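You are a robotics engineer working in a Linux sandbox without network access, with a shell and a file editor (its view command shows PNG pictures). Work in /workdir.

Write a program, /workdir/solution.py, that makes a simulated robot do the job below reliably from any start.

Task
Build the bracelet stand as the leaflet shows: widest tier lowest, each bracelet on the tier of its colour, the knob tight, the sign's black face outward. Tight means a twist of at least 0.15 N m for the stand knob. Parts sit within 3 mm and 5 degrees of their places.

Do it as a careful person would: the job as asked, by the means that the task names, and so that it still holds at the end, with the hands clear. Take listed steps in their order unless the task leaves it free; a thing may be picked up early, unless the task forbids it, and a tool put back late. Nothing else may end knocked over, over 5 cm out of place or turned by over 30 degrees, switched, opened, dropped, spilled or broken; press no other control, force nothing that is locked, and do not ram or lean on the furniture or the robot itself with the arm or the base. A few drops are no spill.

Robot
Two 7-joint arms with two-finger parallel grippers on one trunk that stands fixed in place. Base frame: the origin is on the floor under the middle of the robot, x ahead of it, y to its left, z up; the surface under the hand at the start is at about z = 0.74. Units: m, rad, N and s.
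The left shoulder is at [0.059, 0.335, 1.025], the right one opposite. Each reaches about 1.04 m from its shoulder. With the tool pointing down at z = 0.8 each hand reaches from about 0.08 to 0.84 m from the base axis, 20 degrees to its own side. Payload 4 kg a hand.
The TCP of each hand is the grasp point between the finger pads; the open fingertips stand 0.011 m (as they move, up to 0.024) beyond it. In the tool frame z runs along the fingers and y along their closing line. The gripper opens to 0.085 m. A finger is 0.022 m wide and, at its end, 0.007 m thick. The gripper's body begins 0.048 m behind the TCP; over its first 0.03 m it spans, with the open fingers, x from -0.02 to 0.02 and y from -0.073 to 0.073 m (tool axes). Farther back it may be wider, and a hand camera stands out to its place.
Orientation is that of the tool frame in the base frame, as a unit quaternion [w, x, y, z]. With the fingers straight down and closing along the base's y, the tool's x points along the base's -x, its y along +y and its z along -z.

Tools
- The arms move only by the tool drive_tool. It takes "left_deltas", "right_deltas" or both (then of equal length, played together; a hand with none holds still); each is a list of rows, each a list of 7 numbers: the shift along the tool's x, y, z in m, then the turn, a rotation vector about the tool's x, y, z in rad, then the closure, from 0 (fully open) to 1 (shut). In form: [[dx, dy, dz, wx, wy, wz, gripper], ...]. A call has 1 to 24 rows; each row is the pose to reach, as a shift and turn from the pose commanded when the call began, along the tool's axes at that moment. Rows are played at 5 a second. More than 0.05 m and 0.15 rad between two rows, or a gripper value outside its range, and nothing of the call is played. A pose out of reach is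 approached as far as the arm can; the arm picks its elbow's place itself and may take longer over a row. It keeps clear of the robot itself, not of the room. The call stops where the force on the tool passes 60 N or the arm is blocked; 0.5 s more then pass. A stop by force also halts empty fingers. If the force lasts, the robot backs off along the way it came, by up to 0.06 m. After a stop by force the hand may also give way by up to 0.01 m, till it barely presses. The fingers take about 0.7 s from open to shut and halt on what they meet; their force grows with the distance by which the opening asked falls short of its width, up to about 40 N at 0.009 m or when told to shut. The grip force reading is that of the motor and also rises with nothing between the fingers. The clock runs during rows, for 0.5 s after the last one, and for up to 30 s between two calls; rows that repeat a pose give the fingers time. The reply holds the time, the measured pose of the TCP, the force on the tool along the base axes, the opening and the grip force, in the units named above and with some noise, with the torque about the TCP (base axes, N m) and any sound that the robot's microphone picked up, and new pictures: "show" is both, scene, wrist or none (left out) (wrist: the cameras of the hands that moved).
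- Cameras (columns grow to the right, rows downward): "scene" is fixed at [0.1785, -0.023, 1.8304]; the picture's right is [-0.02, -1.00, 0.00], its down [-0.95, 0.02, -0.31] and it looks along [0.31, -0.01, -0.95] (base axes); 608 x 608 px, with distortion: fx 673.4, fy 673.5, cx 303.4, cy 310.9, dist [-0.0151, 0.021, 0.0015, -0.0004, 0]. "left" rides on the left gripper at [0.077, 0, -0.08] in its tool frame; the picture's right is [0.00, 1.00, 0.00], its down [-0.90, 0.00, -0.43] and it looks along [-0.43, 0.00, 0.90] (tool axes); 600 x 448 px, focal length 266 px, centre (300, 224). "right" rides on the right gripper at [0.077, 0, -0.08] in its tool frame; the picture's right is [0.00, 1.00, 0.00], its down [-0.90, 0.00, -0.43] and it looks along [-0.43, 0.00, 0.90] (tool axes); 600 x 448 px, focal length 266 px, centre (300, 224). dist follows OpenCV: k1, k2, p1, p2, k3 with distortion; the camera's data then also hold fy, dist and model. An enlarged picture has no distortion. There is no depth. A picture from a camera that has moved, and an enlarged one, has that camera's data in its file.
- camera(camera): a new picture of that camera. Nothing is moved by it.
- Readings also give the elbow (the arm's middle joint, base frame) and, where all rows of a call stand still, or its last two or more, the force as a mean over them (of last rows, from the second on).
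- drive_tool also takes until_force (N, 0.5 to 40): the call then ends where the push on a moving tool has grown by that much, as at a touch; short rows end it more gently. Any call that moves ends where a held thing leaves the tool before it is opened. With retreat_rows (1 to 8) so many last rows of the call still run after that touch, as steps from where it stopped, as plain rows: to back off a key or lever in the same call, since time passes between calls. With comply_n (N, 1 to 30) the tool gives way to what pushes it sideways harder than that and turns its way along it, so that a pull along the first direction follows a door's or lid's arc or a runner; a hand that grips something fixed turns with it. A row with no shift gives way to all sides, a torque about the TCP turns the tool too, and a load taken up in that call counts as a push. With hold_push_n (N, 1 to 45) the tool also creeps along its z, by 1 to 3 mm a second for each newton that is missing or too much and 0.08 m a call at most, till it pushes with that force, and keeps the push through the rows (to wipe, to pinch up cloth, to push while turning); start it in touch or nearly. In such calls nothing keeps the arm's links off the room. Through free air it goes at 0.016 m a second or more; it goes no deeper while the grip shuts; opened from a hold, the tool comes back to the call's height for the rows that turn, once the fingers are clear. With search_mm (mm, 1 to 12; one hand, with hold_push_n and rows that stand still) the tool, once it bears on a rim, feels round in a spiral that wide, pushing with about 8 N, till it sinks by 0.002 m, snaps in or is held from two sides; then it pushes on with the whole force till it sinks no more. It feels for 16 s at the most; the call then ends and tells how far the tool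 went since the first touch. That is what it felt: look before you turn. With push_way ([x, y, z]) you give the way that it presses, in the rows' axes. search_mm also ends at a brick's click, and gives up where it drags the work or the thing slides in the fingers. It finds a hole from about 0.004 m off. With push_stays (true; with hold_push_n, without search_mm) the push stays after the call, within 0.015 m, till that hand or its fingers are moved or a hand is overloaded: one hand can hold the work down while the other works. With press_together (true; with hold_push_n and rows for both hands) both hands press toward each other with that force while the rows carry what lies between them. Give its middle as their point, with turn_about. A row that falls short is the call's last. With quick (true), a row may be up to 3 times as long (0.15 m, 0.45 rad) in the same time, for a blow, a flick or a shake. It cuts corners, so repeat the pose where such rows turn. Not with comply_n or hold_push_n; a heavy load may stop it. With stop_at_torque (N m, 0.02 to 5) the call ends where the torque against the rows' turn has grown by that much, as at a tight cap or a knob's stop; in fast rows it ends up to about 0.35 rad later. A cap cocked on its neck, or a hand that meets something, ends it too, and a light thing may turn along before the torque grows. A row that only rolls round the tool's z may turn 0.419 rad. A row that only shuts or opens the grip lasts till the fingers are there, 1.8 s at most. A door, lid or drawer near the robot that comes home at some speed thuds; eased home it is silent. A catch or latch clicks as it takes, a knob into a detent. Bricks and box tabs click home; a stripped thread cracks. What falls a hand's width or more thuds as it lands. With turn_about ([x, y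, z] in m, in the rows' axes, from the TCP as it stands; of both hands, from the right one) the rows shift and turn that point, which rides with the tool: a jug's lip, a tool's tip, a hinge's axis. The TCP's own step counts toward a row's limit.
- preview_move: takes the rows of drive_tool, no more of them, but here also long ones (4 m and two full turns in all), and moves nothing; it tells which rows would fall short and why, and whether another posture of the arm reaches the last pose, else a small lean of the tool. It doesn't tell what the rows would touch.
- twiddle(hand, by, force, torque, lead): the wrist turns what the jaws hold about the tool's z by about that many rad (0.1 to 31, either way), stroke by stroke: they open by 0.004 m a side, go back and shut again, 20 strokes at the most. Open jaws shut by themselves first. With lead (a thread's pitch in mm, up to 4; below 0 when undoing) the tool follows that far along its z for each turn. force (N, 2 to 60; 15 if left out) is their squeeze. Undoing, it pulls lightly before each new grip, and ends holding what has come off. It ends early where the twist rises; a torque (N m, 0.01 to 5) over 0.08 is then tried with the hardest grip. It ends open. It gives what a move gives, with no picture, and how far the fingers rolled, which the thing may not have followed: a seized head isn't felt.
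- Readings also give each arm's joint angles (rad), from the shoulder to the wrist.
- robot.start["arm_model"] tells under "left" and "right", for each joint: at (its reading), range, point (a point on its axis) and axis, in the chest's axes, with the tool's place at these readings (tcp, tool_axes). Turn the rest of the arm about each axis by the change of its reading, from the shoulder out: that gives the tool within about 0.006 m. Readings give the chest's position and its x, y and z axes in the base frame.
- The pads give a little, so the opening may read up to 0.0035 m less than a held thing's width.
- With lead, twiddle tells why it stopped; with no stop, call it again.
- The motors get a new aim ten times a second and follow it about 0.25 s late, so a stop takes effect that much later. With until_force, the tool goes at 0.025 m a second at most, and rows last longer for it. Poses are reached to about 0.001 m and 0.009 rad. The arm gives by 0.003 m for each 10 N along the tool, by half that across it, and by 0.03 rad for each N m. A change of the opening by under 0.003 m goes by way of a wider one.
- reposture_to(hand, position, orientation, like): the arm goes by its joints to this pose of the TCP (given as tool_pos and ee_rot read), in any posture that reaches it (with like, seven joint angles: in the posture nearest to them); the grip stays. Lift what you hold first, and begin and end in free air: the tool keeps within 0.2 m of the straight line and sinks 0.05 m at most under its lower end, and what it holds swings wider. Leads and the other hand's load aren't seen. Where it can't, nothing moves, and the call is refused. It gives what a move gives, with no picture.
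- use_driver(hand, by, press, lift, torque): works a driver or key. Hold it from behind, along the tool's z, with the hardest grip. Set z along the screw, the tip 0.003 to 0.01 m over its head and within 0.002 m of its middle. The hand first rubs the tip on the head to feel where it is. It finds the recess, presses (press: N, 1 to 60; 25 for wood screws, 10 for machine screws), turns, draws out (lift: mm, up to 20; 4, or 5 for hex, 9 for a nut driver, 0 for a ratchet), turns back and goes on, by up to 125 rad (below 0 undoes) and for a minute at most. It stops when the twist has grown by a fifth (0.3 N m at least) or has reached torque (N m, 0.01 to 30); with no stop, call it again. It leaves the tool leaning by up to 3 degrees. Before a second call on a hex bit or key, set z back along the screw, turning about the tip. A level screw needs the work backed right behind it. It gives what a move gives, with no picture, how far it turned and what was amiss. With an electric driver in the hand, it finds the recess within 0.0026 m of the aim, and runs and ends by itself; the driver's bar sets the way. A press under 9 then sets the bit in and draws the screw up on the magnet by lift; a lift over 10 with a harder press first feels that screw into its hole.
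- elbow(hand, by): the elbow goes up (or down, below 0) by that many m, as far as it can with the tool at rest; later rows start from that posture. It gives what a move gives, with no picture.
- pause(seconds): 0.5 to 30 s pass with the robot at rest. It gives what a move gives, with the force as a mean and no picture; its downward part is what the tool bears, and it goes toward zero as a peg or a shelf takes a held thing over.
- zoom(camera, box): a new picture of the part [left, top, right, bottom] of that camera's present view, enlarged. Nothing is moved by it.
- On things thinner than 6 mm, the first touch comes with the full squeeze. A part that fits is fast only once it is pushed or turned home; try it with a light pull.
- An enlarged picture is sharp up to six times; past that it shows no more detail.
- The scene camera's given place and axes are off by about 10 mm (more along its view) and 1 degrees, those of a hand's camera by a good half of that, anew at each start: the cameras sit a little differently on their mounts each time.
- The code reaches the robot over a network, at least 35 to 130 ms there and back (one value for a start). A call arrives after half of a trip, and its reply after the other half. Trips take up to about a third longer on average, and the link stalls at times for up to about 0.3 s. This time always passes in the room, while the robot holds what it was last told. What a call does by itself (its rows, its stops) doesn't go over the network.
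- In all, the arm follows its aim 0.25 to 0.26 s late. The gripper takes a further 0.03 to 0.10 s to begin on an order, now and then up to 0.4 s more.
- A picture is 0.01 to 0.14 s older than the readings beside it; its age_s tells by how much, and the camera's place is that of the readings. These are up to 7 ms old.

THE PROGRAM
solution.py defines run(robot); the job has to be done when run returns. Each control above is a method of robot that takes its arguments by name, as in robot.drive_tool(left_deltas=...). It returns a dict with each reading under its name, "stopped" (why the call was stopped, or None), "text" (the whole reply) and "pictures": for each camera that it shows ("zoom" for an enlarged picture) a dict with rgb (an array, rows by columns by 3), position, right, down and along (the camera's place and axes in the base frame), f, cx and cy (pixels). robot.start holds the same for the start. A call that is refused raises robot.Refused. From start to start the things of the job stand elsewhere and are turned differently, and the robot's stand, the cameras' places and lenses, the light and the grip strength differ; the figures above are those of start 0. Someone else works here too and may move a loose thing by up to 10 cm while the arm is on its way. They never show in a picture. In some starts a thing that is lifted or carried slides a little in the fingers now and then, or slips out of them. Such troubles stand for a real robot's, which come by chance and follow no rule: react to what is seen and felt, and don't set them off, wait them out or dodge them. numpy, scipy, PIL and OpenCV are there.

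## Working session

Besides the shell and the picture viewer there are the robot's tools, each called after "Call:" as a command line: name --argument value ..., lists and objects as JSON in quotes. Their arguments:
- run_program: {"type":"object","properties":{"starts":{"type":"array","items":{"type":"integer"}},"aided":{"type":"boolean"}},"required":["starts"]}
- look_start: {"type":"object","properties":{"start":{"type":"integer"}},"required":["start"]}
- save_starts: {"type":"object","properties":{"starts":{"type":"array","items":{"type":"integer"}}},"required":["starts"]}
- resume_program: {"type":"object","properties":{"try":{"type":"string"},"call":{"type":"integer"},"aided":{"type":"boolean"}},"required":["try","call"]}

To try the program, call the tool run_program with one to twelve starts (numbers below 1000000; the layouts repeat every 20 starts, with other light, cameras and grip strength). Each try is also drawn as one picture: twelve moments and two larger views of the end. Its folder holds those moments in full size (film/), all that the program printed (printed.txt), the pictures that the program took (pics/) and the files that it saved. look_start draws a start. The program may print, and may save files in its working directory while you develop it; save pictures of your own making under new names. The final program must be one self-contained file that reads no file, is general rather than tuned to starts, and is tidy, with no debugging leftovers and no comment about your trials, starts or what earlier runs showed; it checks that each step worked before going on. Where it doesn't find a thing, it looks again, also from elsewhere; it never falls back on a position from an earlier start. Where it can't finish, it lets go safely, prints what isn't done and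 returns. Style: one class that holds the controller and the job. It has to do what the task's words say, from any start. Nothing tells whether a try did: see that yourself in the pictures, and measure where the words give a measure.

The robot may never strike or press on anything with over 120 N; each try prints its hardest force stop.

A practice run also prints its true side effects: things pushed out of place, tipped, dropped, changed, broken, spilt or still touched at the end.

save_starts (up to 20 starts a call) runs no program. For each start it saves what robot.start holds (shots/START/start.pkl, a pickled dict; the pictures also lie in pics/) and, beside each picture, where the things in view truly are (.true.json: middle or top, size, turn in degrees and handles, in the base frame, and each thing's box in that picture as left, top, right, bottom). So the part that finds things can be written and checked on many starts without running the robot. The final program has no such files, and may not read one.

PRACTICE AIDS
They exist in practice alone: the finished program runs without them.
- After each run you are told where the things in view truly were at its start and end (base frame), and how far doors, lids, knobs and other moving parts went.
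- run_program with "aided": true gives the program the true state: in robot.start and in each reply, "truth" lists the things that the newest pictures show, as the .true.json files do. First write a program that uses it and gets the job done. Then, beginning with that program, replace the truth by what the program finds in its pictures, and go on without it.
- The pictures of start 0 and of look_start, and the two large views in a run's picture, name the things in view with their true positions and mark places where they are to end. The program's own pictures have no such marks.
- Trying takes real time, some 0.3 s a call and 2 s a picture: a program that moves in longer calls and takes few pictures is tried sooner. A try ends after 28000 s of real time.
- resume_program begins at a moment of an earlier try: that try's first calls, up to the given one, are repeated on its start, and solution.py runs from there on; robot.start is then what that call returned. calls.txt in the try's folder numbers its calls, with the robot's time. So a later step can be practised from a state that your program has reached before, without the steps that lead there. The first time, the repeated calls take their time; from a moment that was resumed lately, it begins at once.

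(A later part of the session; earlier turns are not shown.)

```bash
cd /workdir && sed -n 1,340p src/60_job.py
```

```text
# ---------------------------------------------------------------- the job

TABLE_MIDDLE = np.array([0.52, -0.03])
FOUND = 0.4                               # the least score of a find that counts
ATTEMPTS = 8
HOVER = 0.045
KNOB_RANGE = 0.4                          # from the base; a brass nut that lies farther off is no part of the stand
KNOB_TORQUE, KNOB_PITCH = 0.25, 1.25      # N m, mm
KNOB_START_TURN = 1.5
TIPPED = 8 * DEG                          # the lean from which a part no longer counts as upright
PEG_PLAY = 2.25 * DEG                     # how far a tier turns either way on its peg
SIGN_TILT = 8 * DEG
# Where the knob's hole is felt for, round the middle of the stud.
FEELERS = [np.zeros(3)] + [turn(UP * angle * DEG)[0] * radius * MM for first, radius in ((0, 1.5), (30, 2.8))
                           for angle in first + np.array((0, 180, 60, 240, 120, 300))]
# Yaw and tilt in degrees, distance, and the slopes at which a tier is off the camera's axis.
CALIBRATION_VIEWS = ((0, -25, 0.3, 0.6, 0.1), (0, 0, 0.2, -0.6, -0.25), (60, 20, 0.3, -0.6, -0.25),
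                     (120, -25, 0.3, -0.6, 0.1), (120, 20, 0.22, 0.6, -0.4), (180, -25, 0.2, 0, -0.1),
                     (180, 20, 0.25, -0.6, -0.4))


def freedom(x, y, z, lean=0.0, yaw=0.0):
    """How far a part may be from where it is thought to be, from mm and degrees."""
    return np.array([x * MM, y * MM, z * MM, lean * DEG, lean * DEG, yaw * DEG])


class StandBuilder:
    """The controller of both arms, what is known of the table, and the steps of the job.

    A step that finds something amiss raises RuntimeError, and the part is begun anew.
    """

    def __init__(self, robot):
        self.robot, self.readings = robot, dict(robot.start)
        self.commanded = {hand: self.tool(hand) for hand in HANDS}
        self.opening = dict.fromkeys(HANDS, FULL_OPENING)
        self.mount = {camera: inverse(self.carrier(camera)) @ picture_frame(picture)
                      for camera, picture in robot.start["pictures"].items()}
        self.table_z, self.doubt, self.clutter, self.held = 0.74, 0.04, np.zeros((0, 3)), None
        self.failures, self.chance = dict.fromkeys(HANDS, 0), np.random.default_rng(0)
        self.base, self.holder, self.leaflet = make_base(), make_holder(), make_leaflet()
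        self.disc, self.knob, self.sign = make_disc(), make_knob(), make_sign()
        self.tiers, self.bracelets = ([make(level) for level in range(5)] for make in (make_tier, make_bracelet))
        self.steps = [part for pair in zip(self.tiers, self.bracelets) for part in pair]
        self.steps += [self.disc, self.knob, self.sign]
        self.things = [self.leaflet, self.base, self.holder, self.sign, *self.tiers, self.disc, *self.bracelets, self.knob]

    # ------------------------------------------------------------ moving

    def call(self, control, **arguments):
        try:
            reply = getattr(self.robot, control)(**arguments)
        except self.robot.Refused as refusal:
            raise RuntimeError(f"{control} was refused ({refusal})") from refusal
        self.readings.update(reply)
        return reply

    def tool(self, hand):
        w, x, y, z = self.readings[f"{hand}_ee_rot"]
        return pose(self.readings[f"{hand}_tool_pos"], Rotation.from_quat([x, y, z, w]).as_matrix())

    def width(self, hand):
        return self.readings[f"{hand}_grip_width"]

    def above(self, hand, goal):
        return self.tool(hand)[2, 3] - goal[2, 3]

    def play(self, hand, poses, **options):
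        """Drives through these poses; gives why the hand stopped short, or None."""
        rows = in_rows([self.commanded[hand], *poses])
        closure, pressing = float(1 - self.opening[hand] / FULL_OPENING), "hold_push_n" in options
        if pressing:
            options["push_way"] = (-self.tool(hand)[2, :3]).tolist()
        while rows:
            batch = rows[:ROWS_A_CALL]
            deltas = [[*difference(self.commanded[hand], row).tolist(), closure] for row in batch]
            stopped = self.call("drive_tool", **{f"{hand}_deltas": deltas}, **options)["stopped"]
            off = np.linalg.norm(difference(self.tool(hand), batch[-1]).reshape(2, 3), axis=1)
            self.commanded[hand] = self.tool(hand) if stopped or pressing or any(off > (4.5 * MM, 0.04)) else batch[-1]
            if self.held:
                self.follow(hand)
            if stopped:
                return stopped
            rows = in_rows([self.commanded[hand], *rows[ROWS_A_CALL:]])
        return None

    def follow(self, hand):
        """Keeps up the pose of the held part, as long as the fingers have it."""
        if self.width(hand) < 0.95 * self.held.width - 3.5 * MM:
            self.held.part.pose, self.held = None, None
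            raise RuntimeError("it slipped out of the fingers")
        self.held.part.pose = self.tool(hand) @ self.held.local

    def move(self, hand, *poses):
        """Drives through free air."""
        stopped = self.play(hand, poses)
        if stopped or np.abs(difference(self.tool(hand), poses[-1]) * np.repeat((1, 0.2), 3)).max() > 0.02:
            raise RuntimeError(f"the {hand} hand fell short ({stopped})")

    def rise(self, hand, height):
        self.move(hand, shifted(self.commanded[hand], UP * height))

    def creep(self, hand, goal, force, row):
        """Goes to a pose in short rows, or till it touches; tells whether it touched."""
        start = self.commanded[hand]
        steps = np.linspace(0, difference(start, goal), int(apart(start, goal) / row) + 2)[1:]
        return bool(self.play(hand, [nudged(start, step) for step in steps], until_force=force))

    def lower(self, hand, depth, force, row=4 * MM):
        return self.creep(hand, shifted(self.commanded[hand], -UP * depth), force, row)

    def spin(self, hand, centre, angle, row, **options):
        """Turns the tool about the upright through centre."""
        angles = np.linspace(0, angle, int(abs(angle) / row) + 2)[1:]
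        start = shifted(self.commanded[hand], -centre)
        return self.play(hand, [upright(centre, a) @ start for a in angles], **options)

    def settle(self, hand, goal, tolerance, point=(0, 0, 0)):
        """Takes out what the arm's friction leaves between the tool and its goal, as it shows at a point of the tool."""
        for _ in range(8):
            error, off = difference(self.tool(hand), goal), place(goal - self.tool(hand), point)
            if np.hypot(*off[:2]) < tolerance and abs(off[2]) < 2 * MM and np.linalg.norm(error[3:]) < 0.012:
                break
            self.move(hand, *[nudged(self.commanded[hand], error)] * 2)

    def touch_down(self, hand, start, depth, point):
        """Goes exactly to start, and from there down by depth or till it touches; gives how far it sank."""
        self.move(hand, shifted(self.commanded[hand], UP * max(-self.above(hand, start), 0)), start)
        self.settle(hand, start, 0.4 * MM, point)
        self.lower(hand, depth, 3, 1.2 * MM)
        return -self.above(hand, start)

    def grip(self, hand, opening):
        self.opening[hand] = np.clip(opening, 0, FULL_OPENING)
        self.play(hand, [self.commanded[hand]])

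    def heights(self, *without):
        clouds = [place(thing.pose, thing.cloud) for thing in self.things if thing.pose is not None and thing not in without]
        heights = height_map(np.vstack([TRUNK_CLOUD, self.clutter, *clouds]))
        return widened(heights, self.doubt) if self.doubt else heights

    def travel(self, hand, goal):
        """Goes to a pose over whatever stands in the way."""
        body, carried = hand_cloud(self.opening[hand]), []
        if self.held:
            body, carried = np.vstack([body, place(self.held.local, self.held.part.cloud)]), [self.held.part]
        heights = widened(np.maximum(self.heights(*carried), self.table_z + 0.02), 0.027)
        self.move(hand, *route(hand, self.commanded[hand], goal, body, heights))

    def parked(self, hand):
        return apart(self.commanded[hand], rest_pose(hand)) == 0

    def park(self, hand):
        """Goes up, and from there to the posture in which the scene camera sees past the arm."""
        if not self.parked(hand):
            goal, here = rest_pose(hand), self.commanded[hand]
            high = shifted(here, UP * max(goal[2, 3] - here[2, 3], 0))
            if self.play(hand, [high]):       # a part that has just slipped out stops the first move
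                self.play(hand, [high])
            x, y, z, w = Rotation.from_matrix(goal[:3, :3]).as_quat().tolist()
            self.call("reposture_to", hand=hand, position=goal[:3, 3].tolist(), orientation=[w, x, y, z], like=REST_JOINTS)
            self.commanded[hand], self.opening[hand] = goal, FULL_OPENING

    def stand_back(self):
        """Frees the hands and takes them clear of the table."""
        if self.held:
            part = self.held.part
            self.put_down(self.held.hand, part, resting_poses(part, self.clear_spot(part), np.arange(0, 360, 30) * DEG))
        for hand in HANDS:
            self.park(hand)

    # ------------------------------------------------------------ seeing

    def carrier(self, camera):
        return self.tool(camera) if camera in HANDS else np.eye(4)

    def look(self, camera):
        self.call("pause", seconds=0.5)
        return make_view(self.call("camera", camera=camera)["pictures"][camera], self.carrier(camera) @ self.mount[camera])

    def closer(self, hand, view, part):
        """An enlarged picture of a part, from where the hand has just taken this view."""
        spot, size = place(part.pose, part.cloud.mean(0)), np.array(view.rgb.shape[1::-1])
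        radius = (1.25 * np.abs(part.cloud[:, :2]).max() + 0.008) * pixels_per_metre(view, spot)
        half = size / size[1] * np.clip(radius, size[1] / 12, size[1] / 2)
        middle = np.clip(project(view, spot), half, size - half)
        window = np.round([*(middle - half), *(middle + half)]).astype(int).tolist()
        return self.past(make_view(self.call("zoom", camera=hand, box=window)["pictures"]["zoom"], view.camera), hand, part)

    def past(self, view, hand, target):
        """The view, told of the fingers and the things that may hide the target."""
        near = [thing for thing in self.things if thing.name != target.name and thing.pose is not None
                and apart(thing.pose, target.pose) < 0.3 and thing.pose[2, 3] + thing.cloud[:, 2].max() > target.pose[2, 3] + 0.012]
        return changed(view, covers=[(finger_solids(self.width(hand)), self.tool(hand))]
                       + [(thing.solids, thing.pose) for thing in near])

    def survey(self):
        """Finds the loose things in the scene camera's picture; one that doesn't show keeps its place."""
        top = top_view(self.look("scene"), np.r_[TABLE_MIDDLE, self.table_z + 0.012], 0.66, self.table_z)
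        for thing in self.things:
            if not thing.mounted:
                self.find_on_table(top, thing)
            hide(top, [(shown.solids, shown.pose) for shown in (self.stand() if thing is self.base else [thing])
                       if shown.pose is not None])
        self.clutter = top.points[cv2.erode(top.maps["clutter"] * top.seen, np.ones((3, 3))) > 0.5] + UP * 0.006
        return top.view

    def find_on_table(self, top, thing):
        """Seeks a thing at and near its last place or, if it has none, wherever it may be."""
        if thing is self.sign:
            searches = []
            if thing.pose is None and self.holder.pose is not None:
                thing.pose = self.holder.pose @ SIGN_IN_HOLDER
        elif thing.pose is not None:
            searches = [] if thing is self.holder else [(thing.pose, 0.01), (thing.pose, 0.13, 2)]
        elif thing is self.leaflet:
            searches = [(pose((0.72, 0, self.table_z)), 0.3, 0.5)]
        elif thing is self.knob:
            searches = [] if self.base.pose is None else [(pose(self.base.pose[:3, 3]), KNOB_RANGE, 2)]
        else:
            searches = [(pose((*TABLE_MIDDLE, self.table_z)), 0.6, 0.5)]
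        for search in searches:
            score, found = find(top, thing, *search)
            if score >= FOUND:
                if thing.pose is None or apart(found, thing.pose) > 5 * MM:
                    self.relocate(thing, found)
                break

    def stand(self):
        return [self.base] + [part for part in self.steps if part.mounted]

    def relocate(self, thing, frame):
        """Gives a thing its pose; what is mounted goes along with the base."""
        for part in self.stand()[1:] if thing is self.base else []:
            part.pose = frame @ inverse(thing.pose) @ part.pose
        thing.pose = frame

    def look_around(self, thing):
        """Seeks a thing that the scene camera doesn't show with the hands' cameras, all over the table."""
        for hand in HANDS:
            for x, y in ((0.38, 0.3), (0.62, 0.3), (0.62, 0.04), (0.38, 0.04)):
                if thing.pose is None:
                    self.travel(hand, aimed(np.array([x, y * SIDE[hand], self.table_z]), SIDE[hand] * np.pi / 2, -15 * DEG, 0.42))
                    covers = [(other.solids, other.pose) for other in self.things if other.pose is not None]
                    view = changed(self.look(hand), covers=covers + [(finger_solids(self.width(hand)), self.tool(hand))])
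                    self.find_on_table(top_view(view, np.r_[TABLE_MIDDLE, self.table_z + 0.012], 0.66, self.table_z), thing)
            self.park(hand)
        if thing.pose is None and thing in self.steps:
            thing.pose = self.base.pose @ thing.seat      # the place left to look at: it may have dropped on the stand
        if thing.pose is None:
            raise RuntimeError(f"the {thing.name} is nowhere to be seen")

    def search(self, view, part, free):
        """Fits a part in a hand's view, at its supposed pose or where its colours show near that: (pose, share)."""
        top = top_view(view, part.pose[:3, 3] + UP * 0.01, 0.25, self.table_z)
        starts = (find(top, part, part.pose, 0.115, 2)[1], part.pose)
        return max((fit(view, part, start, free, 6 * MM) for start in starts), key=lambda result: result[1])

    def calibrate(self, hand):
        """Corrects the pose of a hand's camera from views of the tiers; gives those that it measured."""
        self.survey()
        tiers = [tier for tier in self.tiers if tier.pose is not None]
        if not tiers:
            raise RuntimeError("no tier shows")
        sets = np.array([[[aimed(tier.pose[:3, 3], first + SIDE[hand] * yaw * DEG, tilt * DEG, *aim)
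                           for yaw, tilt, *aim in CALIBRATION_VIEWS] for first in np.arange(0, 360, 20) * DEG] for tier in tiers])
        crowd = crowding(self.heights(), hand_cloud(FULL_OPENING))
        best = cheapest(posture(hand, sets).effort.sum(-1), lambda *index: sum(crowd(hand, tool) for tool in sets[index]))
        sightings, felt = [], UP * FELT * MM
        for tool in sets[best]:
            self.travel(hand, tool)
            wide = self.look(hand)
            for index, tier in enumerate(tiers):
                if not in_picture(wide, project(wide, tier.pose[:3, 3]), 0) or apart(wide.camera, tier.pose) > 0.42:
                    continue
                found, share = self.search(self.past(wide, hand, tier), tier, freedom(20, 20, 10))
                if share > 0.7:
                    sightings.append((wide, index, project(wide, found[:3, 3] + felt)))
                    tier.pose = pose((*found[:2, 3], self.table_z))
        self.park(hand)
        if len(sightings) < 6:
            raise RuntimeError("it saw too few tiers")
        spots = np.array([(*tier.pose[:2, 3], self.table_z) + felt for tier in tiers])
        step, spots, errors = adjust_camera(sightings, spots, (0.05, 2 * MM if hand == HANDS[0] else 0.3 * MM), (4 * MM, 0.6 * DEG))
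        if errors.max() > 3:
            raise RuntimeError("its views of the tiers disagree")
        self.mount[hand] = nudged(self.mount[hand], step)
        self.table_z = spots[0, 2] - felt[2]
        return [(tiers[index], spots[index]) for index in {index for _, index, _ in sightings}]

    def calibrate_scene(self, measured):
        """Corrects the scene camera's pose by tiers whose felts' middles are known."""
        self.forget(self.things)
        view = self.survey()
        sightings = [(view, index, project(view, tier.pose[:3, 3] + UP * FELT * MM))
                     for index, (tier, _) in enumerate(measured) if tier.pose is not None]
        step = adjust_camera(sightings, np.array([spot for _, spot in measured]), (MM, 0.1 * MM), (0.015, DEG))[0]
        self.mount["scene"], self.doubt = nudged(self.mount["scene"], step), 0
        self.forget(self.things)

    def forget(self, things):
        """Has these things sought anew all over the table; the sign is found by its holder."""
        for thing in things + [self.holder] * (self.sign in things):
            thing.pose = None

    def viewpoint(self, hand, part, grasp):
        """A tool pose near this grasp with a clear view of the part; other ones come up after failures."""
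        tools, costs = viewpoints(part)
        arm = posture(hand, tools)
        costs += arm.effort + 0.2 * np.abs(arm.roll - posture(hand, grasp).roll)
        costs += self.failures[hand] * self.chance.random(len(costs))
        sight = CAMERA_PLACE + np.outer(np.arange(0, 0.13, 0.005), CAMERA_AXIS)
        crowd = crowding(self.heights(), np.vstack([hand_cloud(self.opening[hand]), sight]))
        return tools[cheapest(costs, lambda i: crowd(hand, tools[i]))]

    def measure(self, hand, part, grasp):
        """Looks at a part from near its grasp, and takes its pose from that."""
        self.travel(hand, self.viewpoint(hand, part, grasp))
        wide = self.look(hand)
        free = freedom(10, 10, 0.3, 0, 6 * (part is self.sign))
        rough, _ = self.search(self.past(wide, hand, part), part, free)
        view = self.closer(hand, wide, changed(part, pose=rough))
        found, share = fit(view, part, rough, free, 4 * MM)
        angle = {"tier": label_turn, "bracelet": knot_turn}.get(part.kind, lambda *_: 0)(view, part, found)
        if share < part.least_share or angle is None:
            raise RuntimeError("it can't be measured where it was seen")
        part.pose = found @ upright((0, 0, 0), angle)

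    def measure_stand(self, hand, view, part):
        """Takes the stand's pose from its base, and from the topmost part that this one goes on."""
        guide = [self.base, *(other for other in (*self.tiers, self.disc) if other.mounted and part is not self.sign)][-1]
        base_view = self.past(view, hand, self.base)
        starts = [nudged(self.base.pose, np.r_[x, y, 0, 0, 0, 0] * MM) for x, y in ((0, 0), (8, 8), (8, -8), (-8, 8), (-8, -8))]
        frame, share = max((fit(base_view, self.base, start, freedom(6, 6, 0.5, 0, 4), 6 * MM) for start in starts),
                           key=lambda result: result[1] - 5 * apart(result[0], self.base.pose))
        if guide is not self.base:
            start = (frame if share > self.base.least_share else self.base.pose) @ guide.seat
            found, share = fit(self.past(view, hand, guide), guide, start, freedom(6, 6, 0.3), 4 * MM)
            frame = found @ inverse(guide.seat)
        if share < guide.least_share:
```

```bash
cd /workdir && sed -n 340,670p src/60_job.py
```

```text
        if share < guide.least_share:
            raise RuntimeError("the stand isn't where it was")
        self.relocate(self.base, frame)

    def measure_held(self, hand, view):
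        """Takes the pose of the held part in the hand from the picture; of the knob it shows too little for more than a check."""
        part, tool = self.held.part, self.tool(hand)
        view = changed(view, covers=[(finger_solids(self.width(hand)), tool)])
        found, share = fit(view, part, part.pose, np.array([6 * MM, MM, 4 * MM, 0.3 * DEG, 4 * DEG, 0]), 5 * MM, tool)
        if share < part.least_share or (part is self.knob and apart(found, part.pose) > 3 * MM):
            raise RuntimeError("it doesn't sit in the fingers as it should")
        if part is not self.knob:
            part.pose, self.held.local = found, inverse(tool) @ found

    # ------------------------------------------------------------ taking a part

    def easiest(self, part, hands, grasps, places, cost_for):
        """The hand and the indices of the grasp and the place with which a part is moved most easily.

        cost_for(hand, tools) gives what else the tool poses cost that put it down, by grasp and place.
        """
        takes, puts, costs = part.pose @ grasps, places[None] @ grasps[:, None], []
        for hand in hands:
            take, put = posture(hand, takes[:, None]), posture(hand, puts)
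            rolls = np.abs(take.roll - put.roll) + np.abs(take.roll - posture(hand, self.commanded[hand]).roll)
            costs.append(take.effort + put.effort + 0.1 * rolls + self.failures[hand] + cost_for(hand, puts))
        body, heights = hand_cloud(room_for(width_of(part, grasps[0]))), self.heights(part)
        crowd_take, crowd_put = (crowding(heights, body, frame[2, 3] + part.floor - 2 * MM if lean_of(frame) < TIPPED
                                          else lowest(part.cloud, frame) + 3 * MM) for frame in (part.pose, places[0]))
        side, *indices = cheapest(np.array(costs), lambda i, j, k: crowd_take(hands[i], takes[j]) + crowd_put(hands[i], puts[j, k]))
        return hands[side], *indices

    def plan(self, part, hands):
        """The best hand, grasp (in the part's frame) and seat (in the base's) for taking a part to the stand."""
        grasps, grasp_costs = grasps_of(part)
        angles = np.arange(0, 360, 15)
        seats = np.array(turned(part.seat, angles))
        seat_costs = np.where(angles % (360 / part.repeats) == 0, 0, 8 if part.kind == "bracelet" else np.inf)

        def cost_for(hand, puts):
            threading = np.maximum(KNOB_START_TURN - posture(hand, puts).roll - 2.5, 0) * (part is self.knob)
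            return posture(hand, vantage(part, puts)).effort + 3 * threading + grasp_costs[:, None] + seat_costs

        hand, grasp, seat = self.easiest(part, hands, grasps, self.base.pose @ seats, cost_for)
        return hand, grasps[grasp], seats[seat]

    def plan_turning(self, part, hands):
        """The best hand, grasp and pose on the table for setting a part the right way up and round."""
        grasps = turning_grasps(part, max(lowest(part.cloud, part.pose), self.table_z))
        rests = resting_poses(part, self.clear_spot(part), yaw_of(self.base.pose) + np.arange(0, 360, 30) * DEG)
        askew = np.array([self.awkward(changed(part, pose=rest)) for rest in rests])

        def awkwardness(tools):
            return 3 * (1 + tools[..., 2, 2]) + 30 * ramp(lowest(PALM_CLOUD, tools) - self.table_z, 0.02, 0.005)

        hand, grasp, rest = self.easiest(part, hands, grasps, rests, lambda _, puts: (
            awkwardness(part.pose @ grasps[:, None]) + awkwardness(puts) + 5 * askew))
        return hand, grasps[grasp], rests[rest]

    def awkward(self, part):
        """Whether a part has to be turned before one grasp can take it to the stand."""
        reversed_sign = part.kind == "sign" and abs(wrapped(yaw_of(part.pose) - yaw_of(self.base.pose))) > 65 * DEG
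        return lean_of(part.pose) > TIPPED or reversed_sign

    def clear_spot(self, part):
        """A spot on the table near a part, with room all round."""
        room = cv2.distanceTransform(np.uint8(self.heights(part) == 0), cv2.DIST_L2, 5) * MAP_CELL
        spots = np.mgrid[0.3:0.62:0.01, -0.4:0.32:0.01, self.table_z:self.table_z + 1].reshape(3, -1).T
        merit = np.minimum(room[map_cells(spots)], 0.15) - 0.15 * np.linalg.norm(spots - part.pose[:3, 3], axis=1)
        return spots[np.argmax(merit)]

    def fetch(self, part, planner):
        """Measures and grips a part; gives the hand, grasp and place that the planner found best."""
        hand, grasp, _ = planner(part, HANDS)
        if lean_of(part.pose) < TIPPED:
            self.measure(hand, part, part.pose @ grasp)
        _, grasp, target = planner(part, [hand])
        self.pick(hand, part, grasp)
        return hand, grasp, target

    def pick(self, hand, part, grasp):
        """Grips a measured part, after a look at whether it is still there."""
        goal, width = part.pose @ grasp, width_of(part, grasp)
        self.opening[hand] = room_for(width)
        self.travel(hand, shifted(goal, UP * HOVER))
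        found, share = fit(self.past(self.look(hand), hand, part), part, part.pose, freedom(5, 5, 0.3), 3 * MM)
        if lean_of(part.pose) < TIPPED and (share < 0.25 or apart(found, part.pose) > 3.5 * MM):
            raise RuntimeError("it has been moved")
        near = shifted(goal, UP * 0.022)
        self.move(hand, near)
        self.settle(hand, near, np.clip((self.opening[hand] - width) / 8, 0.6 * MM, 1.5 * MM))
        if self.lower(hand, self.above(hand, goal), 8) and self.above(hand, goal) > 2 * MM:
            raise RuntimeError("the fingers met something on their way down")
        self.grip(hand, width - 16 * MM)
        if abs(self.width(hand) - width + 1.2 * MM) > (7 if part.kind == "bracelet" else 3) * MM:
            self.let_go(hand, part)
            raise RuntimeError("the fingers didn't close on it")
        local = inverse(self.tool(hand)) @ part.pose
        local[1, 3] = 0
        self.held = Record(hand=hand, part=part, local=local, width=self.width(hand))

    def let_go(self, hand, part):
        self.held = None
        self.grip(hand, room_for(self.width(hand)))
        self.rise(hand, HOVER + part.entry / 2)

    def put_down(self, hand, part, rests):
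        """Puts the held part on the table, in the one of these poses that suits the arm best."""
        goals = rests @ inverse(self.held.local)
        crowd = crowding(self.heights(part), hand_cloud(room_for(self.held.width)))
        goal = goals[cheapest(posture(hand, goals).effort, lambda i: crowd(hand, goals[i]))]
        self.lower(hand, -0.025, 20)
        self.travel(hand, shifted(goal, UP * 0.025))
        self.lower(hand, 0.035, 4, 2.5 * MM)
        part.pose = shifted(part.pose, UP * (self.table_z - lowest(part.cloud, part.pose) + lowest(part.cloud, np.eye(4))))
        self.let_go(hand, part)

    # ------------------------------------------------------------ setting a part in its place

    def placing(self, seat):
        """The tool pose that has the held part on this seat."""
        return self.base.pose @ seat @ inverse(self.held.local)

    def set_down(self, hand, part, goal):
        """From over its goal, lowers a held tier, disc or bracelet; tells whether it got there."""
        near = shifted(goal, UP * (6 * MM if part.kind == "bracelet" else part.entry + 3.5 * MM))
        if not self.lower(hand, self.commanded[hand][2, 3] - near[2, 3], 5):
            self.settle(hand, near, 0.8 * MM)
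            self.lower(hand, self.above(hand, goal) + 6 * MM, 5, 2.5 * MM)
        if part.kind == "bracelet":
            return self.above(hand, goal) < 5 * MM
        return self.above(hand, goal) < 3 * MM or self.work_in(hand, part, goal)

    def work_in(self, hand, part, goal):
        """Presses on a part that has stopped on its peg or stud, and turns it to and fro till it sinks."""
        for angle in (7, -14, 7):
            self.spin(hand, part.pose[:3, 3], angle * DEG, DEG, hold_push_n=12, stop_at_torque=0.15)
            if self.above(hand, goal) < part.entry - 4 * MM:
                break
        else:
            self.play(hand, [self.commanded[hand]] * 3, hold_push_n=10, search_mm=4)
        self.lower(hand, part.entry + 5 * MM, 5, 2.5 * MM)
        return self.above(hand, goal) < 3 * MM

    def untwist(self, hand, centre, count):
        """Turns so many tiers from the clockwise end of their play to its middle, the lowest first."""
        for stroke in range(count):
            plays = (2 * (count - stroke) - 1) * (-1) ** stroke
            self.spin(hand, centre, plays * PEG_PLAY, 1.5 * DEG, stop_at_torque=0.12)

    def align(self, hand, tier):
        """Feels for the end of the stack's play, so as to leave this tier and those under it square with the base."""
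        count = self.tiers.index(tier) + 1
        self.spin(hand, tier.pose[:3, 3], -(2 * count + 1) * PEG_PLAY, 0.7 * DEG, stop_at_torque=0.1)
        self.untwist(hand, tier.pose[:3, 3], count)

    def start_thread(self, hand, goal):
        """Feels for where the knob sinks deeper than with its rim on the stud, and gives it a first turn there."""
        over, hole = shifted(goal, UP * (self.knob.entry + 3.5 * MM)), self.held.local[:3, 3]
        on_rim = self.touch_down(hand, shifted(over, over[:3, 1] * 5.5 * MM), 0.012, hole)
        if not any(self.touch_down(hand, shifted(over, off), 0.012, hole) > on_rim + 1.7 * MM for off in FEELERS):
            return False
        self.held = None
        self.spin(hand, self.knob.pose[:3, 3], -KNOB_START_TURN, 0.115, hold_push_n=6)
        self.lower(hand, 4 * MM, 3, 2 * MM)
        return True

    def square_up(self, hand):
        """Stands the sign on the base in front of the slot and grips it anew, so that it is level at a known height."""
        spot = pose(np.array([SLOT_X - 10, 0, BASE_TOP]) * MM)
        held, goal = self.held, self.placing(spot)
        self.move(hand, shifted(goal, UP * 0.035))
        self.lower(hand, 0.045, 3, 2 * MM)
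        self.held = None
        self.grip(hand, 11 * MM)
        self.move(hand, shifted(self.commanded[hand], -UP * self.above(hand, goal)))
        self.grip(hand, 0)
        standing = self.tool(hand) @ held.local
        level = upright((*standing[:2, 3], (self.base.pose @ spot)[2, 3]), yaw_of(standing))
        self.held = changed(held, local=inverse(self.tool(hand)) @ level)

    def slot_in(self, hand, goal, depth):
        """Dips the sign's near corner into a slot, draws it to the slot's end, and levels the sign as it goes down."""
        home = goal @ self.held.local
        outward = home[:3, 1] * np.sign((goal - home)[:3, 3] @ home[:3, 1])
        corner = home[:3, 3] + outward * SIGN_LENGTH * MM / 2
        tilted = pose(corner, turn(np.cross(UP, outward) * SIGN_TILT)) @ shifted(goal, -corner)
        starts = [shifted(tilted, UP * (depth + 4 * MM) + (across * home[:3, 0] - inward * outward) * MM)
                  for inward in (7, 16) for across in (0, 0.5, -0.5, 1, -1, 1.5, -1.5)]
        if not any(self.touch_down(hand, start, 9 * MM, place(inverse(goal), corner)) > 6.5 * MM for start in starts):
            return False
        self.creep(hand, shifted(self.commanded[hand], outward * 0.021), 4, 0.6 * MM)
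        off = (self.tool(hand) - tilted)[:3, 3] * (1, 1, 0) + outward * 0.8 * MM
        self.creep(hand, shifted(goal, off - UP * 2 * MM), 5, 1.2 * MM)
        return self.above(hand, goal) < 2 * MM

    def insert(self, hand, part, seat):
        """Brings the held part to its seat, measuring both just before; the knob only onto its thread."""
        for _ in range(4):
            self.lower(hand, -0.025, 20)
            self.travel(hand, vantage(part, self.placing(seat)))
            view = self.look(hand)
            if part is self.sign:
                self.measure_stand(hand, view, part)
                self.square_up(hand)
                self.measure_stand(hand, self.look(hand), part)
                self.rise(hand, 6 * MM)
                done = self.slot_in(hand, self.placing(seat), part.entry)
            else:
                self.measure_held(hand, view)
                self.measure_stand(hand, view, part)
                goal = self.placing(seat)
                self.move(hand, shifted(goal, UP * (part.entry + 0.018)))
                done = self.start_thread(hand, goal) if part is self.knob else self.set_down(hand, part, goal)
            if done:
                return
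            self.rise(hand, part.entry)
        raise RuntimeError("it won't go into its place")

    def tighten(self, hand):
        """Screws the knob down and takes out the twist that this leaves between the tiers; tells whether it is tight."""
        self.held, self.knob.pose = None, self.base.pose @ self.knob.seat
        self.grip(hand, self.knob.width + 12 * MM)
        pads = self.knob.pose[:3, 3] + UP * 17 * MM
        self.settle(hand, grasp_at(pads, attitude(tool_yaw(self.tool(hand))), self.knob.width), 0.8 * MM)
        for _ in range(5):
            stopped = self.call("twiddle", hand=hand, by=31, lead=KNOB_PITCH, torque=KNOB_TORQUE)["stopped"]
            self.commanded[hand] = self.tool(hand)
            if stopped:
                break
        if "twist" not in (stopped or ""):
            return False
        self.grip(hand, self.knob.width - 6 * MM)
        self.untwist(hand, self.tool(hand)[:3, 3], len(self.tiers))
        return True

    def inspect(self, hand, part, seat, grasp):
        """Measures a part that has been let go; gives how far it is off its seat, as a share of what is allowed."""
        if part is self.sign:
            part.pose = self.base.pose @ seat
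        if part.kind in ("bracelet", "sign"):
            self.travel(hand, self.viewpoint(hand, part, part.pose @ grasp))
        elif part is not self.knob:
            self.travel(hand, vantage(part, part.pose @ grasp))
        view = self.look(hand)
        if part is self.sign:
            self.measure_stand(hand, view, part)
            part.pose = self.base.pose @ seat
        view = self.past(view, hand, part) if part.kind in ("tier", "disc") else self.closer(hand, view, part)
        free = {"sign": (0.5, 1, 6, 3), "knob": (1.5, 1.5, 5), "bracelet": (5, 5, 1, 1)}.get(part.kind, (5, 5, 5, 3))
        found, share = fit(view, part, part.pose, freedom(*free), 5 * MM)
        if share < part.least_share:
            raise RuntimeError("it doesn't show in its place")
        angle = knot_turn(view, part, found, 30 * DEG) if part.kind == "bracelet" else None
        part.pose = found @ upright((0, 0, 0), angle or 0)
        off = difference(self.base.pose @ seat, part.pose)
        return max(np.hypot(*off[:2]) / (3 * MM), abs(off[2]) / (3.5 * MM), 0 if angle is None else abs(off[5]) / (5 * DEG))

    def correct(self, hand, bracelet, seat, grasp):
        """Sets a bracelet that lies a little off its seat right."""
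        self.pick(hand, bracelet, grasp)
        self.move(hand, shifted(self.tool(hand), UP * 8 * MM), shifted(self.placing(seat), UP * 8 * MM))
        self.set_down(hand, bracelet, self.placing(seat))
        self.let_go(hand, bracelet)

    def handle(self, part):
        """Takes a part to its place, and checks that it sits there."""
        for _ in range(3):
            if self.awkward(part):
                hand, _, rest = self.fetch(part, self.plan_turning)
                self.put_down(hand, part, rest[None])
                self.park(hand)
        hand, grasp, seat = self.fetch(part, self.plan)
        if part is not self.knob or apart(part.pose, self.base.pose @ seat) > part.entry:
            self.insert(hand, part, seat)
        if part.kind == "tier":
            self.align(hand, part)
        loose = part is self.knob and not self.tighten(hand)
        self.let_go(hand, part)
        off = self.inspect(hand, part, seat, grasp)
        for _ in range(3):
            if part.kind == "bracelet" and off > 0.7:
                self.correct(hand, part, seat, grasp)
                off = self.inspect(hand, part, seat, grasp)
        if loose or off > 1:
            raise RuntimeError("it isn't tight" if loose else "it sits off its place")
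        part.mounted = True
        self.base.dots = masked(self.base.dots, place(seat, part.dots.points))

    def mount_part(self, part):
        self.survey()
        for thing in (self.leaflet, self.base, self.holder, part):
            if thing.pose is None:
                self.look_around(thing)
        try:
            self.handle(part)
        except RuntimeError:
            for hand in HANDS:
                self.failures[hand] += not self.parked(hand)
            if sum(self.failures.values()) % 3 == 0:
                self.forget(self.things if part is self.steps[0] else [part])
            raise
        self.failures = dict.fromkeys(HANDS, 0)

    def retried(self, name, step, *arguments):
        for _ in range(ATTEMPTS):
            try:
                self.stand_back()
                return step(*arguments)
            except RuntimeError as trouble:
                print(f"{name}: {trouble}")
        raise RuntimeError(f"gave up on the {name}")

    def prepare(self):
        self.calibrate_scene([tier for hand in HANDS for tier in self.retried(f"{hand} camera", self.calibrate, hand)])

    def build(self):
        try:
            self.prepare()
            for part in self.steps:
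                self.retried(part.name, self.mount_part, part)
            print("The stand is built.")
        except RuntimeError as trouble:
            print(f"Stopped: {trouble}. Not done:", ", ".join(part.name for part in self.steps if not part.mounted))
        with suppress(RuntimeError):
            self.stand_back()


def run(robot):
    StandBuilder(robot).build()
```

```bash
cd /workdir && cat src/90_dev.py; cat tools/plancheck.py; cat tools/dev.py; cat tools/surveytest.py; cat exp/short.py; cat tools/build.sh; cat tools/ed.py; ls exp tools
```

```text
# ================================================================ development hooks
import pickle, time, functools, os, traceback
DEV = Record(truth={}, calls=0, log=[], fits=[], builder=None, depth=0, pic=0)
TN = lambda p: {'base': 'stand base', 'knob': 'stand knob', 'sign': 'size sign', 'sign holder': 'size sign', 'leaflet': 'bracelet stand leaflet'}.get(p.name, p.name.replace(' bracelet', ' sample bracelet'))
def truepose(p):
    t = DEV.truth.get(TN(p))
    if t is None: return None
    y = np.radians(t['yaw']); c = np.array([*t['centre'][:2], t['foot_top_z'][0]])
    if p.kind in ('base', 'sign', 'holder', 'leaflet'): y += np.pi / 2
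    T = upright(c, y)
    off = {'base': (0.019, 0, 0), 'bracelet': (-0.0022, 0, 0.002), 'leaflet': (-0.0965, 0, 0), 'holder': (0, 0, -0.004)}.get(p.kind, (0, 0, 0))
    return T @ pose(off)
def r1(v, k=1): return '[' + ' '.join('%.*f' % (k, x) for x in np.ravel(v)) + ']'
def err(p, frame):
    T = truepose(p)
    if T is None or frame is None: return ''
    return 'err%s yaw%+.1f tilt %.0f/%s' % (r1((frame - T)[:3, 3] * 1e3), np.degrees(wrapped(yaw_of(frame) - yaw_of(T), 2 * np.pi / p.repeats)), np.degrees(lean_of(frame)), DEV.truth[TN(p)]['tilt'])
def say(*a):
    with open('dev.txt', 'a') as f: print('%4d %6.1f' % (DEV.calls, DEV.builder.readings.get('clock', 0)), *a, file=f)
def take_truth(r):
    t = r.get('truth') or []
    for x in (t if isinstance(t, list) else t.get('things', [])): DEV.truth[x['name']] = x
_call = StandBuilder.call
def call(self, control, **a):
    t0 = time.time()
    try: r = _call(self, control, **a)
    except RuntimeError as e: say('REFUSED', e); raise
    DEV.calls += 1; take_truth(r)
    if r.get('pictures'): DEV.pic = DEV.calls
    DEV.log.append(dict(n=DEV.calls, control=control, args=a, real=time.time() - t0, reply={k: v for k, v in r.items() if k != 'pictures'}))
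    more = extra(r)
    if control not in ('camera', 'zoom') and more and not ('changed by as much' in more and '|' not in more): say('  ', control, 'says:', more[:300])
    return r
StandBuilder.call = call
_make_view = make_view
def make_view(*a, **k):
    v = _make_view(*a, **k); v.n = DEV.pic; return v
_fit = fit
def fit(view, part, start, free, reach, pivot=None):
    found, share = _fit(view, part, start, free, reach, pivot)
    say('   fit', part.name, 'pic', view.n, 'share %.2f' % share, 'moved', r1((found - start)[:3, 3] * 1e3), err(part, found))
    DEV.fits.append(dict(n=view.n, part=part.name, view={k: v for k, v in vars(view).items() if k not in ('rgb', 'channels')}, start=start, free=free, reach=reach, pivot=pivot, found=found, share=share, truth=truepose(part), t=DEV.truth.get(TN(part))))
    return found, share
_adjust = adjust_camera
def adjust_camera(sightings, spots, loose, spread):
    step, moved, errors = _adjust(sightings, spots, loose, spread)
    say('   adjust', r1(step[:3] * 1e3, 2), r1(np.degrees(step[3:]), 2), 'z %.4f' % moved[0, 2], 'px', r1(errors, 2))
    return step, moved, errors
def traced(name, after=None):
    inner = getattr(StandBuilder, name)
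    def outer(self, *a, **k):
        try: r = inner(self, *a, **k)
        except RuntimeError as e:
            if not getattr(e, 'said', 0): say('!!', name, e); e.said = 1
            raise
        if after: say(name, after(self, r, *a))
        return r
    setattr(StandBuilder, name, outer)
def state(s, h): return '%s %s w%.1f F%s' % (h, r1(s.tool(h)[:3, 3] * 1e3), s.width(h) * 1e3, r1(s.readings[h + '_force']))
def surveyed(s, r):
    bad = [(t.name, None if t.pose is None else int(apart(t.pose, truepose(t)) * 1e3)) for t in s.things if t.pose is None or (truepose(t) is not None and t.kind != 'leaflet' and apart(t.pose, truepose(t)) > 0.006)]
    return 'off: %s clutter %d' % (bad, len(s.clutter))
traced('survey', surveyed)
traced('plan', lambda s, r, p, hands: '%s: %s yaw %.0f lean %.0f seat %.0f' % (p.name, r[0], np.degrees(tool_yaw(p.pose @ r[1])), 180 - np.degrees(lean_of(r[1])), np.degrees(yaw_of(r[2]))))
traced('plan_turning', lambda s, r, p, hands: '%s: %s yaw %.0f lean %.0f -> yaw %.0f lean %.0f at %s' % (p.name, r[0], np.degrees(tool_yaw(p.pose @ r[1])), 180 - np.degrees(lean_of(p.pose @ r[1])), np.degrees(tool_yaw(r[2] @ r[1])), 180 - np.degrees(lean_of(r[2] @ r[1])), r1(r[2][:3, 3] * 1e3, 0)))
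traced('align', lambda s, r, h, p: ' '.join('%.0f' % np.degrees(wrapped(yaw_of(truepose(t)) - yaw_of(truepose(s.base)), np.pi / 2)) for t in s.tiers[:s.tiers.index(p) + 1]) if DEV.truth else '')
traced('measure', lambda s, r, h, p, g: p.name + ' ' + err(p, p.pose))
traced('settle', lambda s, r, h, g, tol, pt=(0, 0, 0): 'left %s %.2f deg' % (r1(place(s.tool(h) - g, pt) * 1e3), np.degrees(np.linalg.norm(difference(s.tool(h), g)[3:]))))
traced('touch_down', lambda s, r, h, g, d, pt: 'sank %.1f off %s' % (r * 1e3, r1(place(s.tool(h) - g, pt)[:2] * 1e3)))
traced('slot_in', lambda s, r, h, g, d: '%s off %s' % (r, r1((s.tool(h) - g)[:3, 3] * 1e3)))
traced('creep', lambda s, r, h, *a: '%s %s' % (r, state(s, h)))
traced('grip', lambda s, r, h, o: state(s, h) + ' gf %.0f' % s.readings[h + '_gripper_force'])
traced('measure_held', lambda s, r, h, v: 'local %s lean %.1f' % (r1(s.held.local[:3, 3] * 1e3), np.degrees(lean_of(s.held.part.pose))))
for name in ('set_down', 'work_in'): traced(name, lambda s, r, h, p, g: '%s off %s' % (r, r1((s.tool(h) - g)[:3, 3] * 1e3)))
traced('start_thread', lambda s, r, h, g: '%s off %s' % (r, r1((s.tool(h) - g)[:3, 3] * 1e3)))
def inspected(s, r, h, p, seat, g):
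    T, B = truepose(p), truepose(s.base); o = difference(s.base.pose @ seat, p.pose)
    seen = '== %s %s %.2f seen %s %s' % (p.name, r < 0.7, r, r1(o[:3] * 1e3), r1(np.degrees(o[3:])))
    if T is None or B is None: return seen
    d = inverse(B @ seat) @ T
    return '%s TRUE off seat %s yaw %.0f tilt %s; base %s' % (seen, r1(d[:3, 3] * 1e3), np.degrees(wrapped(yaw_of(d), 2 * np.pi / p.repeats)), DEV.truth[TN(p)]['tilt'], r1(B[:2, 3] * 1e3, 0))
traced('inspect', inspected)
for name in ('play', 'insert', 'tighten', 'look_around', 'measure_stand', 'move', 'pick', 'calibrate', 'mount_part', 'travel', 'put_down', 'handle', 'fetch'): traced(name)
_mount = StandBuilder.mount_part
def mount_part(self, part):
    if part.mounted: return
    pickle.dump(dict(calls=DEV.calls, vars={k: v for k, v in vars(self).items() if k != 'robot'}, start=self.robot.start), open('state_%d.pkl' % DEV.calls, 'wb')) if DEV_STATES else None
    say('==== begin', part.name, 'cpu %.0f real %.0f' % (time.process_time(), time.time() - DEV.t0))
    return _mount(self, part)
StandBuilder.mount_part = mount_part
class Proxy:
    def __init__(s, robot, start): s._r, s.start = robot, start
    def __getattr__(s, k): return getattr(s._r, k)
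def restore(robot, path):
    S = pickle.load(open(path, 'rb')); b = StandBuilder(Proxy(robot, S['start'])); V = S['vars']
    for k in ('commanded', 'opening', 'mount', 'table_z', 'doubt', 'clutter', 'readings'): setattr(b, k, V[k])
    old = {t.name: t for t in V['things']}
    for t in b.things:
        if t.name in old: t.pose, t.mounted = old[t.name].pose, old[t.name].mounted
    for t in b.steps:
        if t.mounted: b.base.dots = masked(b.base.dots, place(t.seat, t.dots.points))
    DEV.calls = S['calls']; b.prepare = lambda: None
    return b
def truth_now(b, *parts):
    b.call('camera', camera='scene')
    say('   truth', *['%s %s yaw %s tilt %s;' % (p.name, DEV.truth[TN(p)]['centre'], DEV.truth[TN(p)]['yaw'], DEV.truth[TN(p)]['tilt']) for p in parts])
def extra(r): return ' | '.join(l for l in r['text'].split('\n') if not l.startswith(('left_', 'right_', 'chest', 'clock', 'left joints', 'right joints')))
def run(robot):
    global ATTEMPTS
    DEV.t0 = time.time(); b = DEV.builder = restore(robot, DEV_RESUME) if DEV_RESUME else StandBuilder(robot); take_truth(robot.start)
    ATTEMPTS = DEV_ATTEMPTS or ATTEMPTS
    try: experiment(b)
    except Exception: traceback.print_exc()
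    finally:
        say('end cpu %.0f real %.0f' % (time.process_time(), time.time() - DEV.t0))
        pickle.dump(dict(log=DEV.log, fits=DEV.fits), open('log.pkl', 'wb'))
def experiment(b): b.build()
DEV_ATTEMPTS, DEV_STATES, DEV_RESUME = 5, True, None
exec(open('/workdir/tools/dev.py').read())
import sys
class Fake:
    def __init__(s,i): s.start=pickle.load(open(f'/workdir/shots/{i}/start.pkl','rb'))
def truth(i):
    T={}
    for c in ('scene','left','right'):
        for t in json.load(open(f'/workdir/shots/{i}/pics/000_{c}.true.json'))['things']: T[t['name']]=t
    return T
class B(StandBuilder):
    def move(s,h,*p):
        rows=np.array(in_rows([s.commanded[h],*p])); e=posture(h,rows).effort
        s.worst=max(s.worst,e.max()); e.max()>20 and print('  leg',*['%s y%.0f l%.0f st%.2f r%.1f e%.0f;'%(r1(T[:3,3],2),np.degrees(tool_yaw(T)),180-np.degrees(lean_of(T)),np.linalg.norm(posture(h,T).wrist-shoulder_of(h)),posture(h,T).roll,posture(h,T).effort) for T in rows[::2]],sep='\n     '); s.legs.append('%.1f'%e.max()); s.commanded[h]=p[-1]
for i in map(int,sys.argv[1].split(',')) if len(sys.argv)>1 else range(20):
    b=B(Fake(i)); T=truth(i); b.doubt=0
    for t in b.things:
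        if TN(t) in T: t.pose=truepose(t,T[TN(t)])
    if b.base.pose is None: print(i,'no base'); continue
    out=[]
    for p in b.steps:
        if p.pose is not None and (len(sys.argv)<3 or p.kind in sys.argv[2]):
            b.worst=0; b.legs=[]
            for h in HANDS: b.commanded[h]=rest_pose(h); b.opening[h]=FULL_OPENING
            h,g,seat=b.plan(p,HANDS)
            v=b.viewpoint(h,p,p.pose@g); b.travel(h,v)
            _,g,seat=b.plan(p,[h]); b.opening[h]=b.room_for(p)
            b.travel(h,shifted(p.pose@g,UP*HOVER)); b.move(h,p.pose@g)
            ct=crowding(b.heights(p,b.holder) if p is b.sign else b.heights(p),hand_cloud(b.opening[h]))(h,p.pose@g)
            cv=crowding(b.heights(),hand_cloud(FULL_OPENING))(h,v)
            b.held=Record(part=p,local=inverse(g)); b.rise(h,0.03)
            b.travel(h,vantage(p,b.placing(seat))); b.move(h,b.placing(seat))
            cp=crowding(b.heights(p,*([b.base] if p is b.sign else b.stand())),hand_cloud(b.opening[h]))(h,b.placing(seat))
            b.held=None
            if b.worst>0.8 or max(ct,cv,cp)>0.6 or p is b.sign or abs(yaw_of(seat))>0.01 and p.kind=='bracelet':
                out.append('%s %s yaw %.0f lean %.0f seat %.0f legs %s crowd v%s t%s p%s view %.0f/%.0f'%(p.name,h,np.degrees(tool_yaw(p.pose@g)),180-np.degrees(lean_of(g)),np.degrees(yaw_of(seat)),' '.join(b.legs),cv,ct,cp,np.degrees(tool_yaw(v)),180-np.degrees(lean_of(v))))
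        p.pose=b.base.pose@p.seat; p.mounted=True
    print(i,'\n   '.join(out),flush=True)
import pickle,json,time,glob
exec(''.join(open(f).read() for f in sorted(glob.glob('/workdir/src/[1-7]*.py'))))
TN=lambda p:{'base':'stand base','knob':'stand knob','sign':'size sign','sign holder':'size sign','leaflet':'bracelet stand leaflet'}.get(p.name,p.name.replace(' bracelet',' sample bracelet'))
def truepose(p,t):
    y=np.radians(t['yaw']); c=np.array([*t['centre'][:2],t['foot_top_z'][0]])
    if p.kind in('base','sign','holder','leaflet'): y+=np.pi/2
    T=upright(c,y)
    if p.kind=='base': T=T@pose((0.019,0,0))
    if p.kind=='bracelet': T=T@pose((-0.0022,0,0.002))
    if p.kind=='leaflet': T=T@pose((-0.0965,0,0))
    if p.kind=='holder': T=T@pose((0,0,-0.004))
    return T
def overlay(view,items,scale=1,white=200):
    im=np.clip(view.rgb*(white if view.rgb.max()<10 else 1),0,255).astype(np.uint8)
    im=cv2.resize(im,None,fx=scale,fy=scale,interpolation=cv2.INTER_CUBIC)
    for part,frame,col in items:
        v=visible(view,part.solids,part.edges.points,frame,part.edges.outline)
        for p in project(view,place(frame,part.edges.points[v])):
            cv2.circle(im,tuple(int(x) for x in np.round((p+0.5)*scale-0.5)),0 if scale<2 else 1,col,-1)
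    return im
def save(name,im): cv2.imwrite(name,im[...,::-1])
def sheet(name,ims,cols):
    h=max(i.shape[0] for i in ims); w=max(i.shape[1] for i in ims); rows=-(-len(ims)//cols)
    S=np.zeros((rows*h,cols*w,3),np.uint8)
    for k,i in enumerate(ims): S[k//cols*h:k//cols*h+i.shape[0],k%cols*w:k%cols*w+i.shape[1]]=i
    save(name,S)
def label(im,s): cv2.putText(im,s,(3,14),0,0.5,(255,0,0),1); return im
PARTS={p.name:p for p in [make_base(),make_disc(),make_knob(),make_sign(),make_holder()]+[make_tier(i) for i in range(5)]+[make_bracelet(i) for i in range(5)]}
import os
def load(run):
    d=sorted(glob.glob(f'/workdir/runs/{run}*'),key=len)[0]; D=pickle.load(open(d+'/log.pkl','rb'))
    files=sorted((f for f in glob.glob(d+'/pics/*.png') if not os.path.basename(f).startswith('000')),key=lambda f:int(os.path.basename(f).split('_')[0]))
    ns=[e['n'] for e in D['log'] if e['control'] in('camera','zoom')]
    D['files']=dict(zip(ns[::-1],files[::-1]))
    for f in D['fits']: f['file']=D['files'].get(f['n'])
    return D
def view_of(f): return Record(rgb=cv2.imread(f['file'])[...,::-1].astype(np.float32)+1,channels={},**f['view'])
def r1(v,k=1): return '['+' '.join('%.*f'%(k,x) for x in np.ravel(v))+']'
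def crop(view,items,point,rad,size=400):
    c=project(view,point); r=rad*pixels_per_metre(view,point); k=size/(2*r)
    M=np.array([[k,0,size/2-k*c[0]],[0,k,size/2-k*c[1]]]); im=cv2.warpAffine(np.clip(view.rgb,0,255).astype(np.uint8),M,(size,size),flags=cv2.INTER_CUBIC)
    for part,frame,col in items:
        v=visible(view,part.solids,part.edges.points,frame,part.edges.outline)
        for p in project(view,place(frame,part.edges.points[v]))*k+M[:,2]: cv2.circle(im,tuple(int(round(x)) for x in p),1,col,-1)
    return im
def scatter(x,y,c=None,name='',size=380):
    im=np.full((size,size,3),255,np.uint8); x,y=np.array(x,float),np.array(y,float)
    X=30+(x-x.min())/(np.ptp(x)+1e-9)*(size-40); Y=size-25-(y-y.min())/(np.ptp(y)+1e-9)*(size-50)
    C=cv2.applyColorMap(np.uint8((c-c.min())/(np.ptp(c)+1e-9)*255)[:,None],cv2.COLORMAP_JET)[:,0,::-1] if c is not None else np.zeros((len(x),3))
    for a,b,k in zip(X,Y,C): cv2.circle(im,(int(a),int(b)),2,tuple(int(v) for v in k),-1)
    cv2.putText(im,'%s x %.2f..%.2f y %.2f..%.2f'%(name,x.min(),x.max(),y.min(),y.max()),(3,14),0,0.4,(0,0,0),1); return im
exec(open('/workdir/tools/dev.py').read())
import sys
class R:
    class Refused(Exception): pass
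    def __init__(s,S): s.start=S
    def pause(s,**k): return {}
    def camera(s,camera): return {'pictures':s.start['pictures']}
for s in eval(sys.argv[1]):
    S=pickle.load(open(f'/workdir/shots/{s}/start.pkl','rb')); b=StandBuilder(R(S))
    T={t['name']:t for t in json.load(open(f'/workdir/shots/{s}/pics/000_scene.true.json'))['things']}
    b.survey(); out=[]; offs={}
    for p in b.things:
        t=T.get(TN(p))
        if p.pose is None: out.append(p.name+(' none' if t else ' none(hidden)'))
        elif t is None: out.append(p.name+' ghost')
        else: offs[p.name]=(p.pose-truepose(p,t))[:2,3]*1e3
    m=np.median(list(offs.values()),0)
    out+=['%s off %.0f'%(n,np.linalg.norm(o-m)) for n,o in offs.items() if np.linalg.norm(o-m)>(40 if n=='leaflet' else 15)]
    print(s,r1(m,0),out,flush=True)
_slot=StandBuilder.slot_in
def slot_in(self,hand,goal,depth):
    if getattr(self,'tested',0): return _slot(self,hand,goal,depth)
    self.tested=1; home=goal@self.held.local
    for dx,dy in ((0,0),(0,5),(0,-5)):
        say('#### inject',dx,dy)
        r=_slot(self,hand,shifted(goal,home[:3,:3]@np.array([dx,dy,0])*MM),depth)
        truth_now(self,self.sign,self.base); say('#### result',dx,dy,r,err(self.sign,self.sign.pose))
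        self.rise(hand,0.02); self.square_up(hand); self.measure_stand(hand,self.look(hand),self.sign)
        goal=self.placing(self.sign.seat); self.rise(hand,0.005)
    self.rise(hand,0.02)
    raise RuntimeError('test of put_back')
StandBuilder.slot_in=slot_in
_thread=StandBuilder.start_thread
def start_thread(self,hand,goal):
    off=np.random.default_rng(int(self.base.pose[0,3]*1e3)).normal(0,1.0,3)*(1,1,0); say('#### knob inject',r1(off))
    return _thread(self,hand,shifted(goal,off*MM))
StandBuilder.start_thread=start_thread
_tight=StandBuilder.tighten
def tighten(self,hand):
    r=_tight(self,hand); w=self.tiers[4]
    truth_now(self,self.knob,w,self.base); self.grip(hand,0)
    s=self.spin(hand,self.tool(hand)[:3,3],-25*DEG,0.5*DEG,stop_at_torque=0.15)
    say('#### torque test',s,r1(self.readings[hand+'_ft_torque'],2)); truth_now(self,self.knob,w,self.base)
    return r
StandBuilder.tighten=tighten
def experiment(b):
    w=b.tiers[4]
    for p in (w,b.disc,b.knob): p.seat=shifted(p.seat,-UP*4*TIER_PITCH*MM)
    b.disc.least_share=0.1
    b.steps=[b.sign,w,b.disc,b.knob]; b.build()
#!/bin/bash
# build.sh [dev]
cd /workdir
python3 - "$1" "$2" <<'P'
import sys,glob
files=sorted(glob.glob('src/[1-7]*.py'))
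text='\n\n\n'.join(open(f).read().strip('\n') for f in files)+'\n'
if sys.argv[1]=='dev': text+=open('src/90_dev.py').read()
if sys.argv[2]: text+=open(sys.argv[2]).read()
compile(text,'solution.py','exec'); open('solution.py','w').write(text); print(len(text.split('\n')),'lines')
P
def sub(f,a,b):
    f='/workdir/src/'+{'G':'10_geometry','S':'20_shapes','T':'30_parts','V':'40_vision','P':'50_plan','J':'60_job','D':'90_dev'}[f]+'.py'
    s=open(f).read(); assert s.count(a)==1,(f,a,s.count(a)); open(f,'w').write(s.replace(a,b))
exp:
knob.py
short.py
tier.py

tools:
build.sh
dev.py
ed.py
events.py
explib.py
geo.py
mont.py
plancheck.py
show.py
summ.sh
surveytest.py
views.py
yaw.py
```

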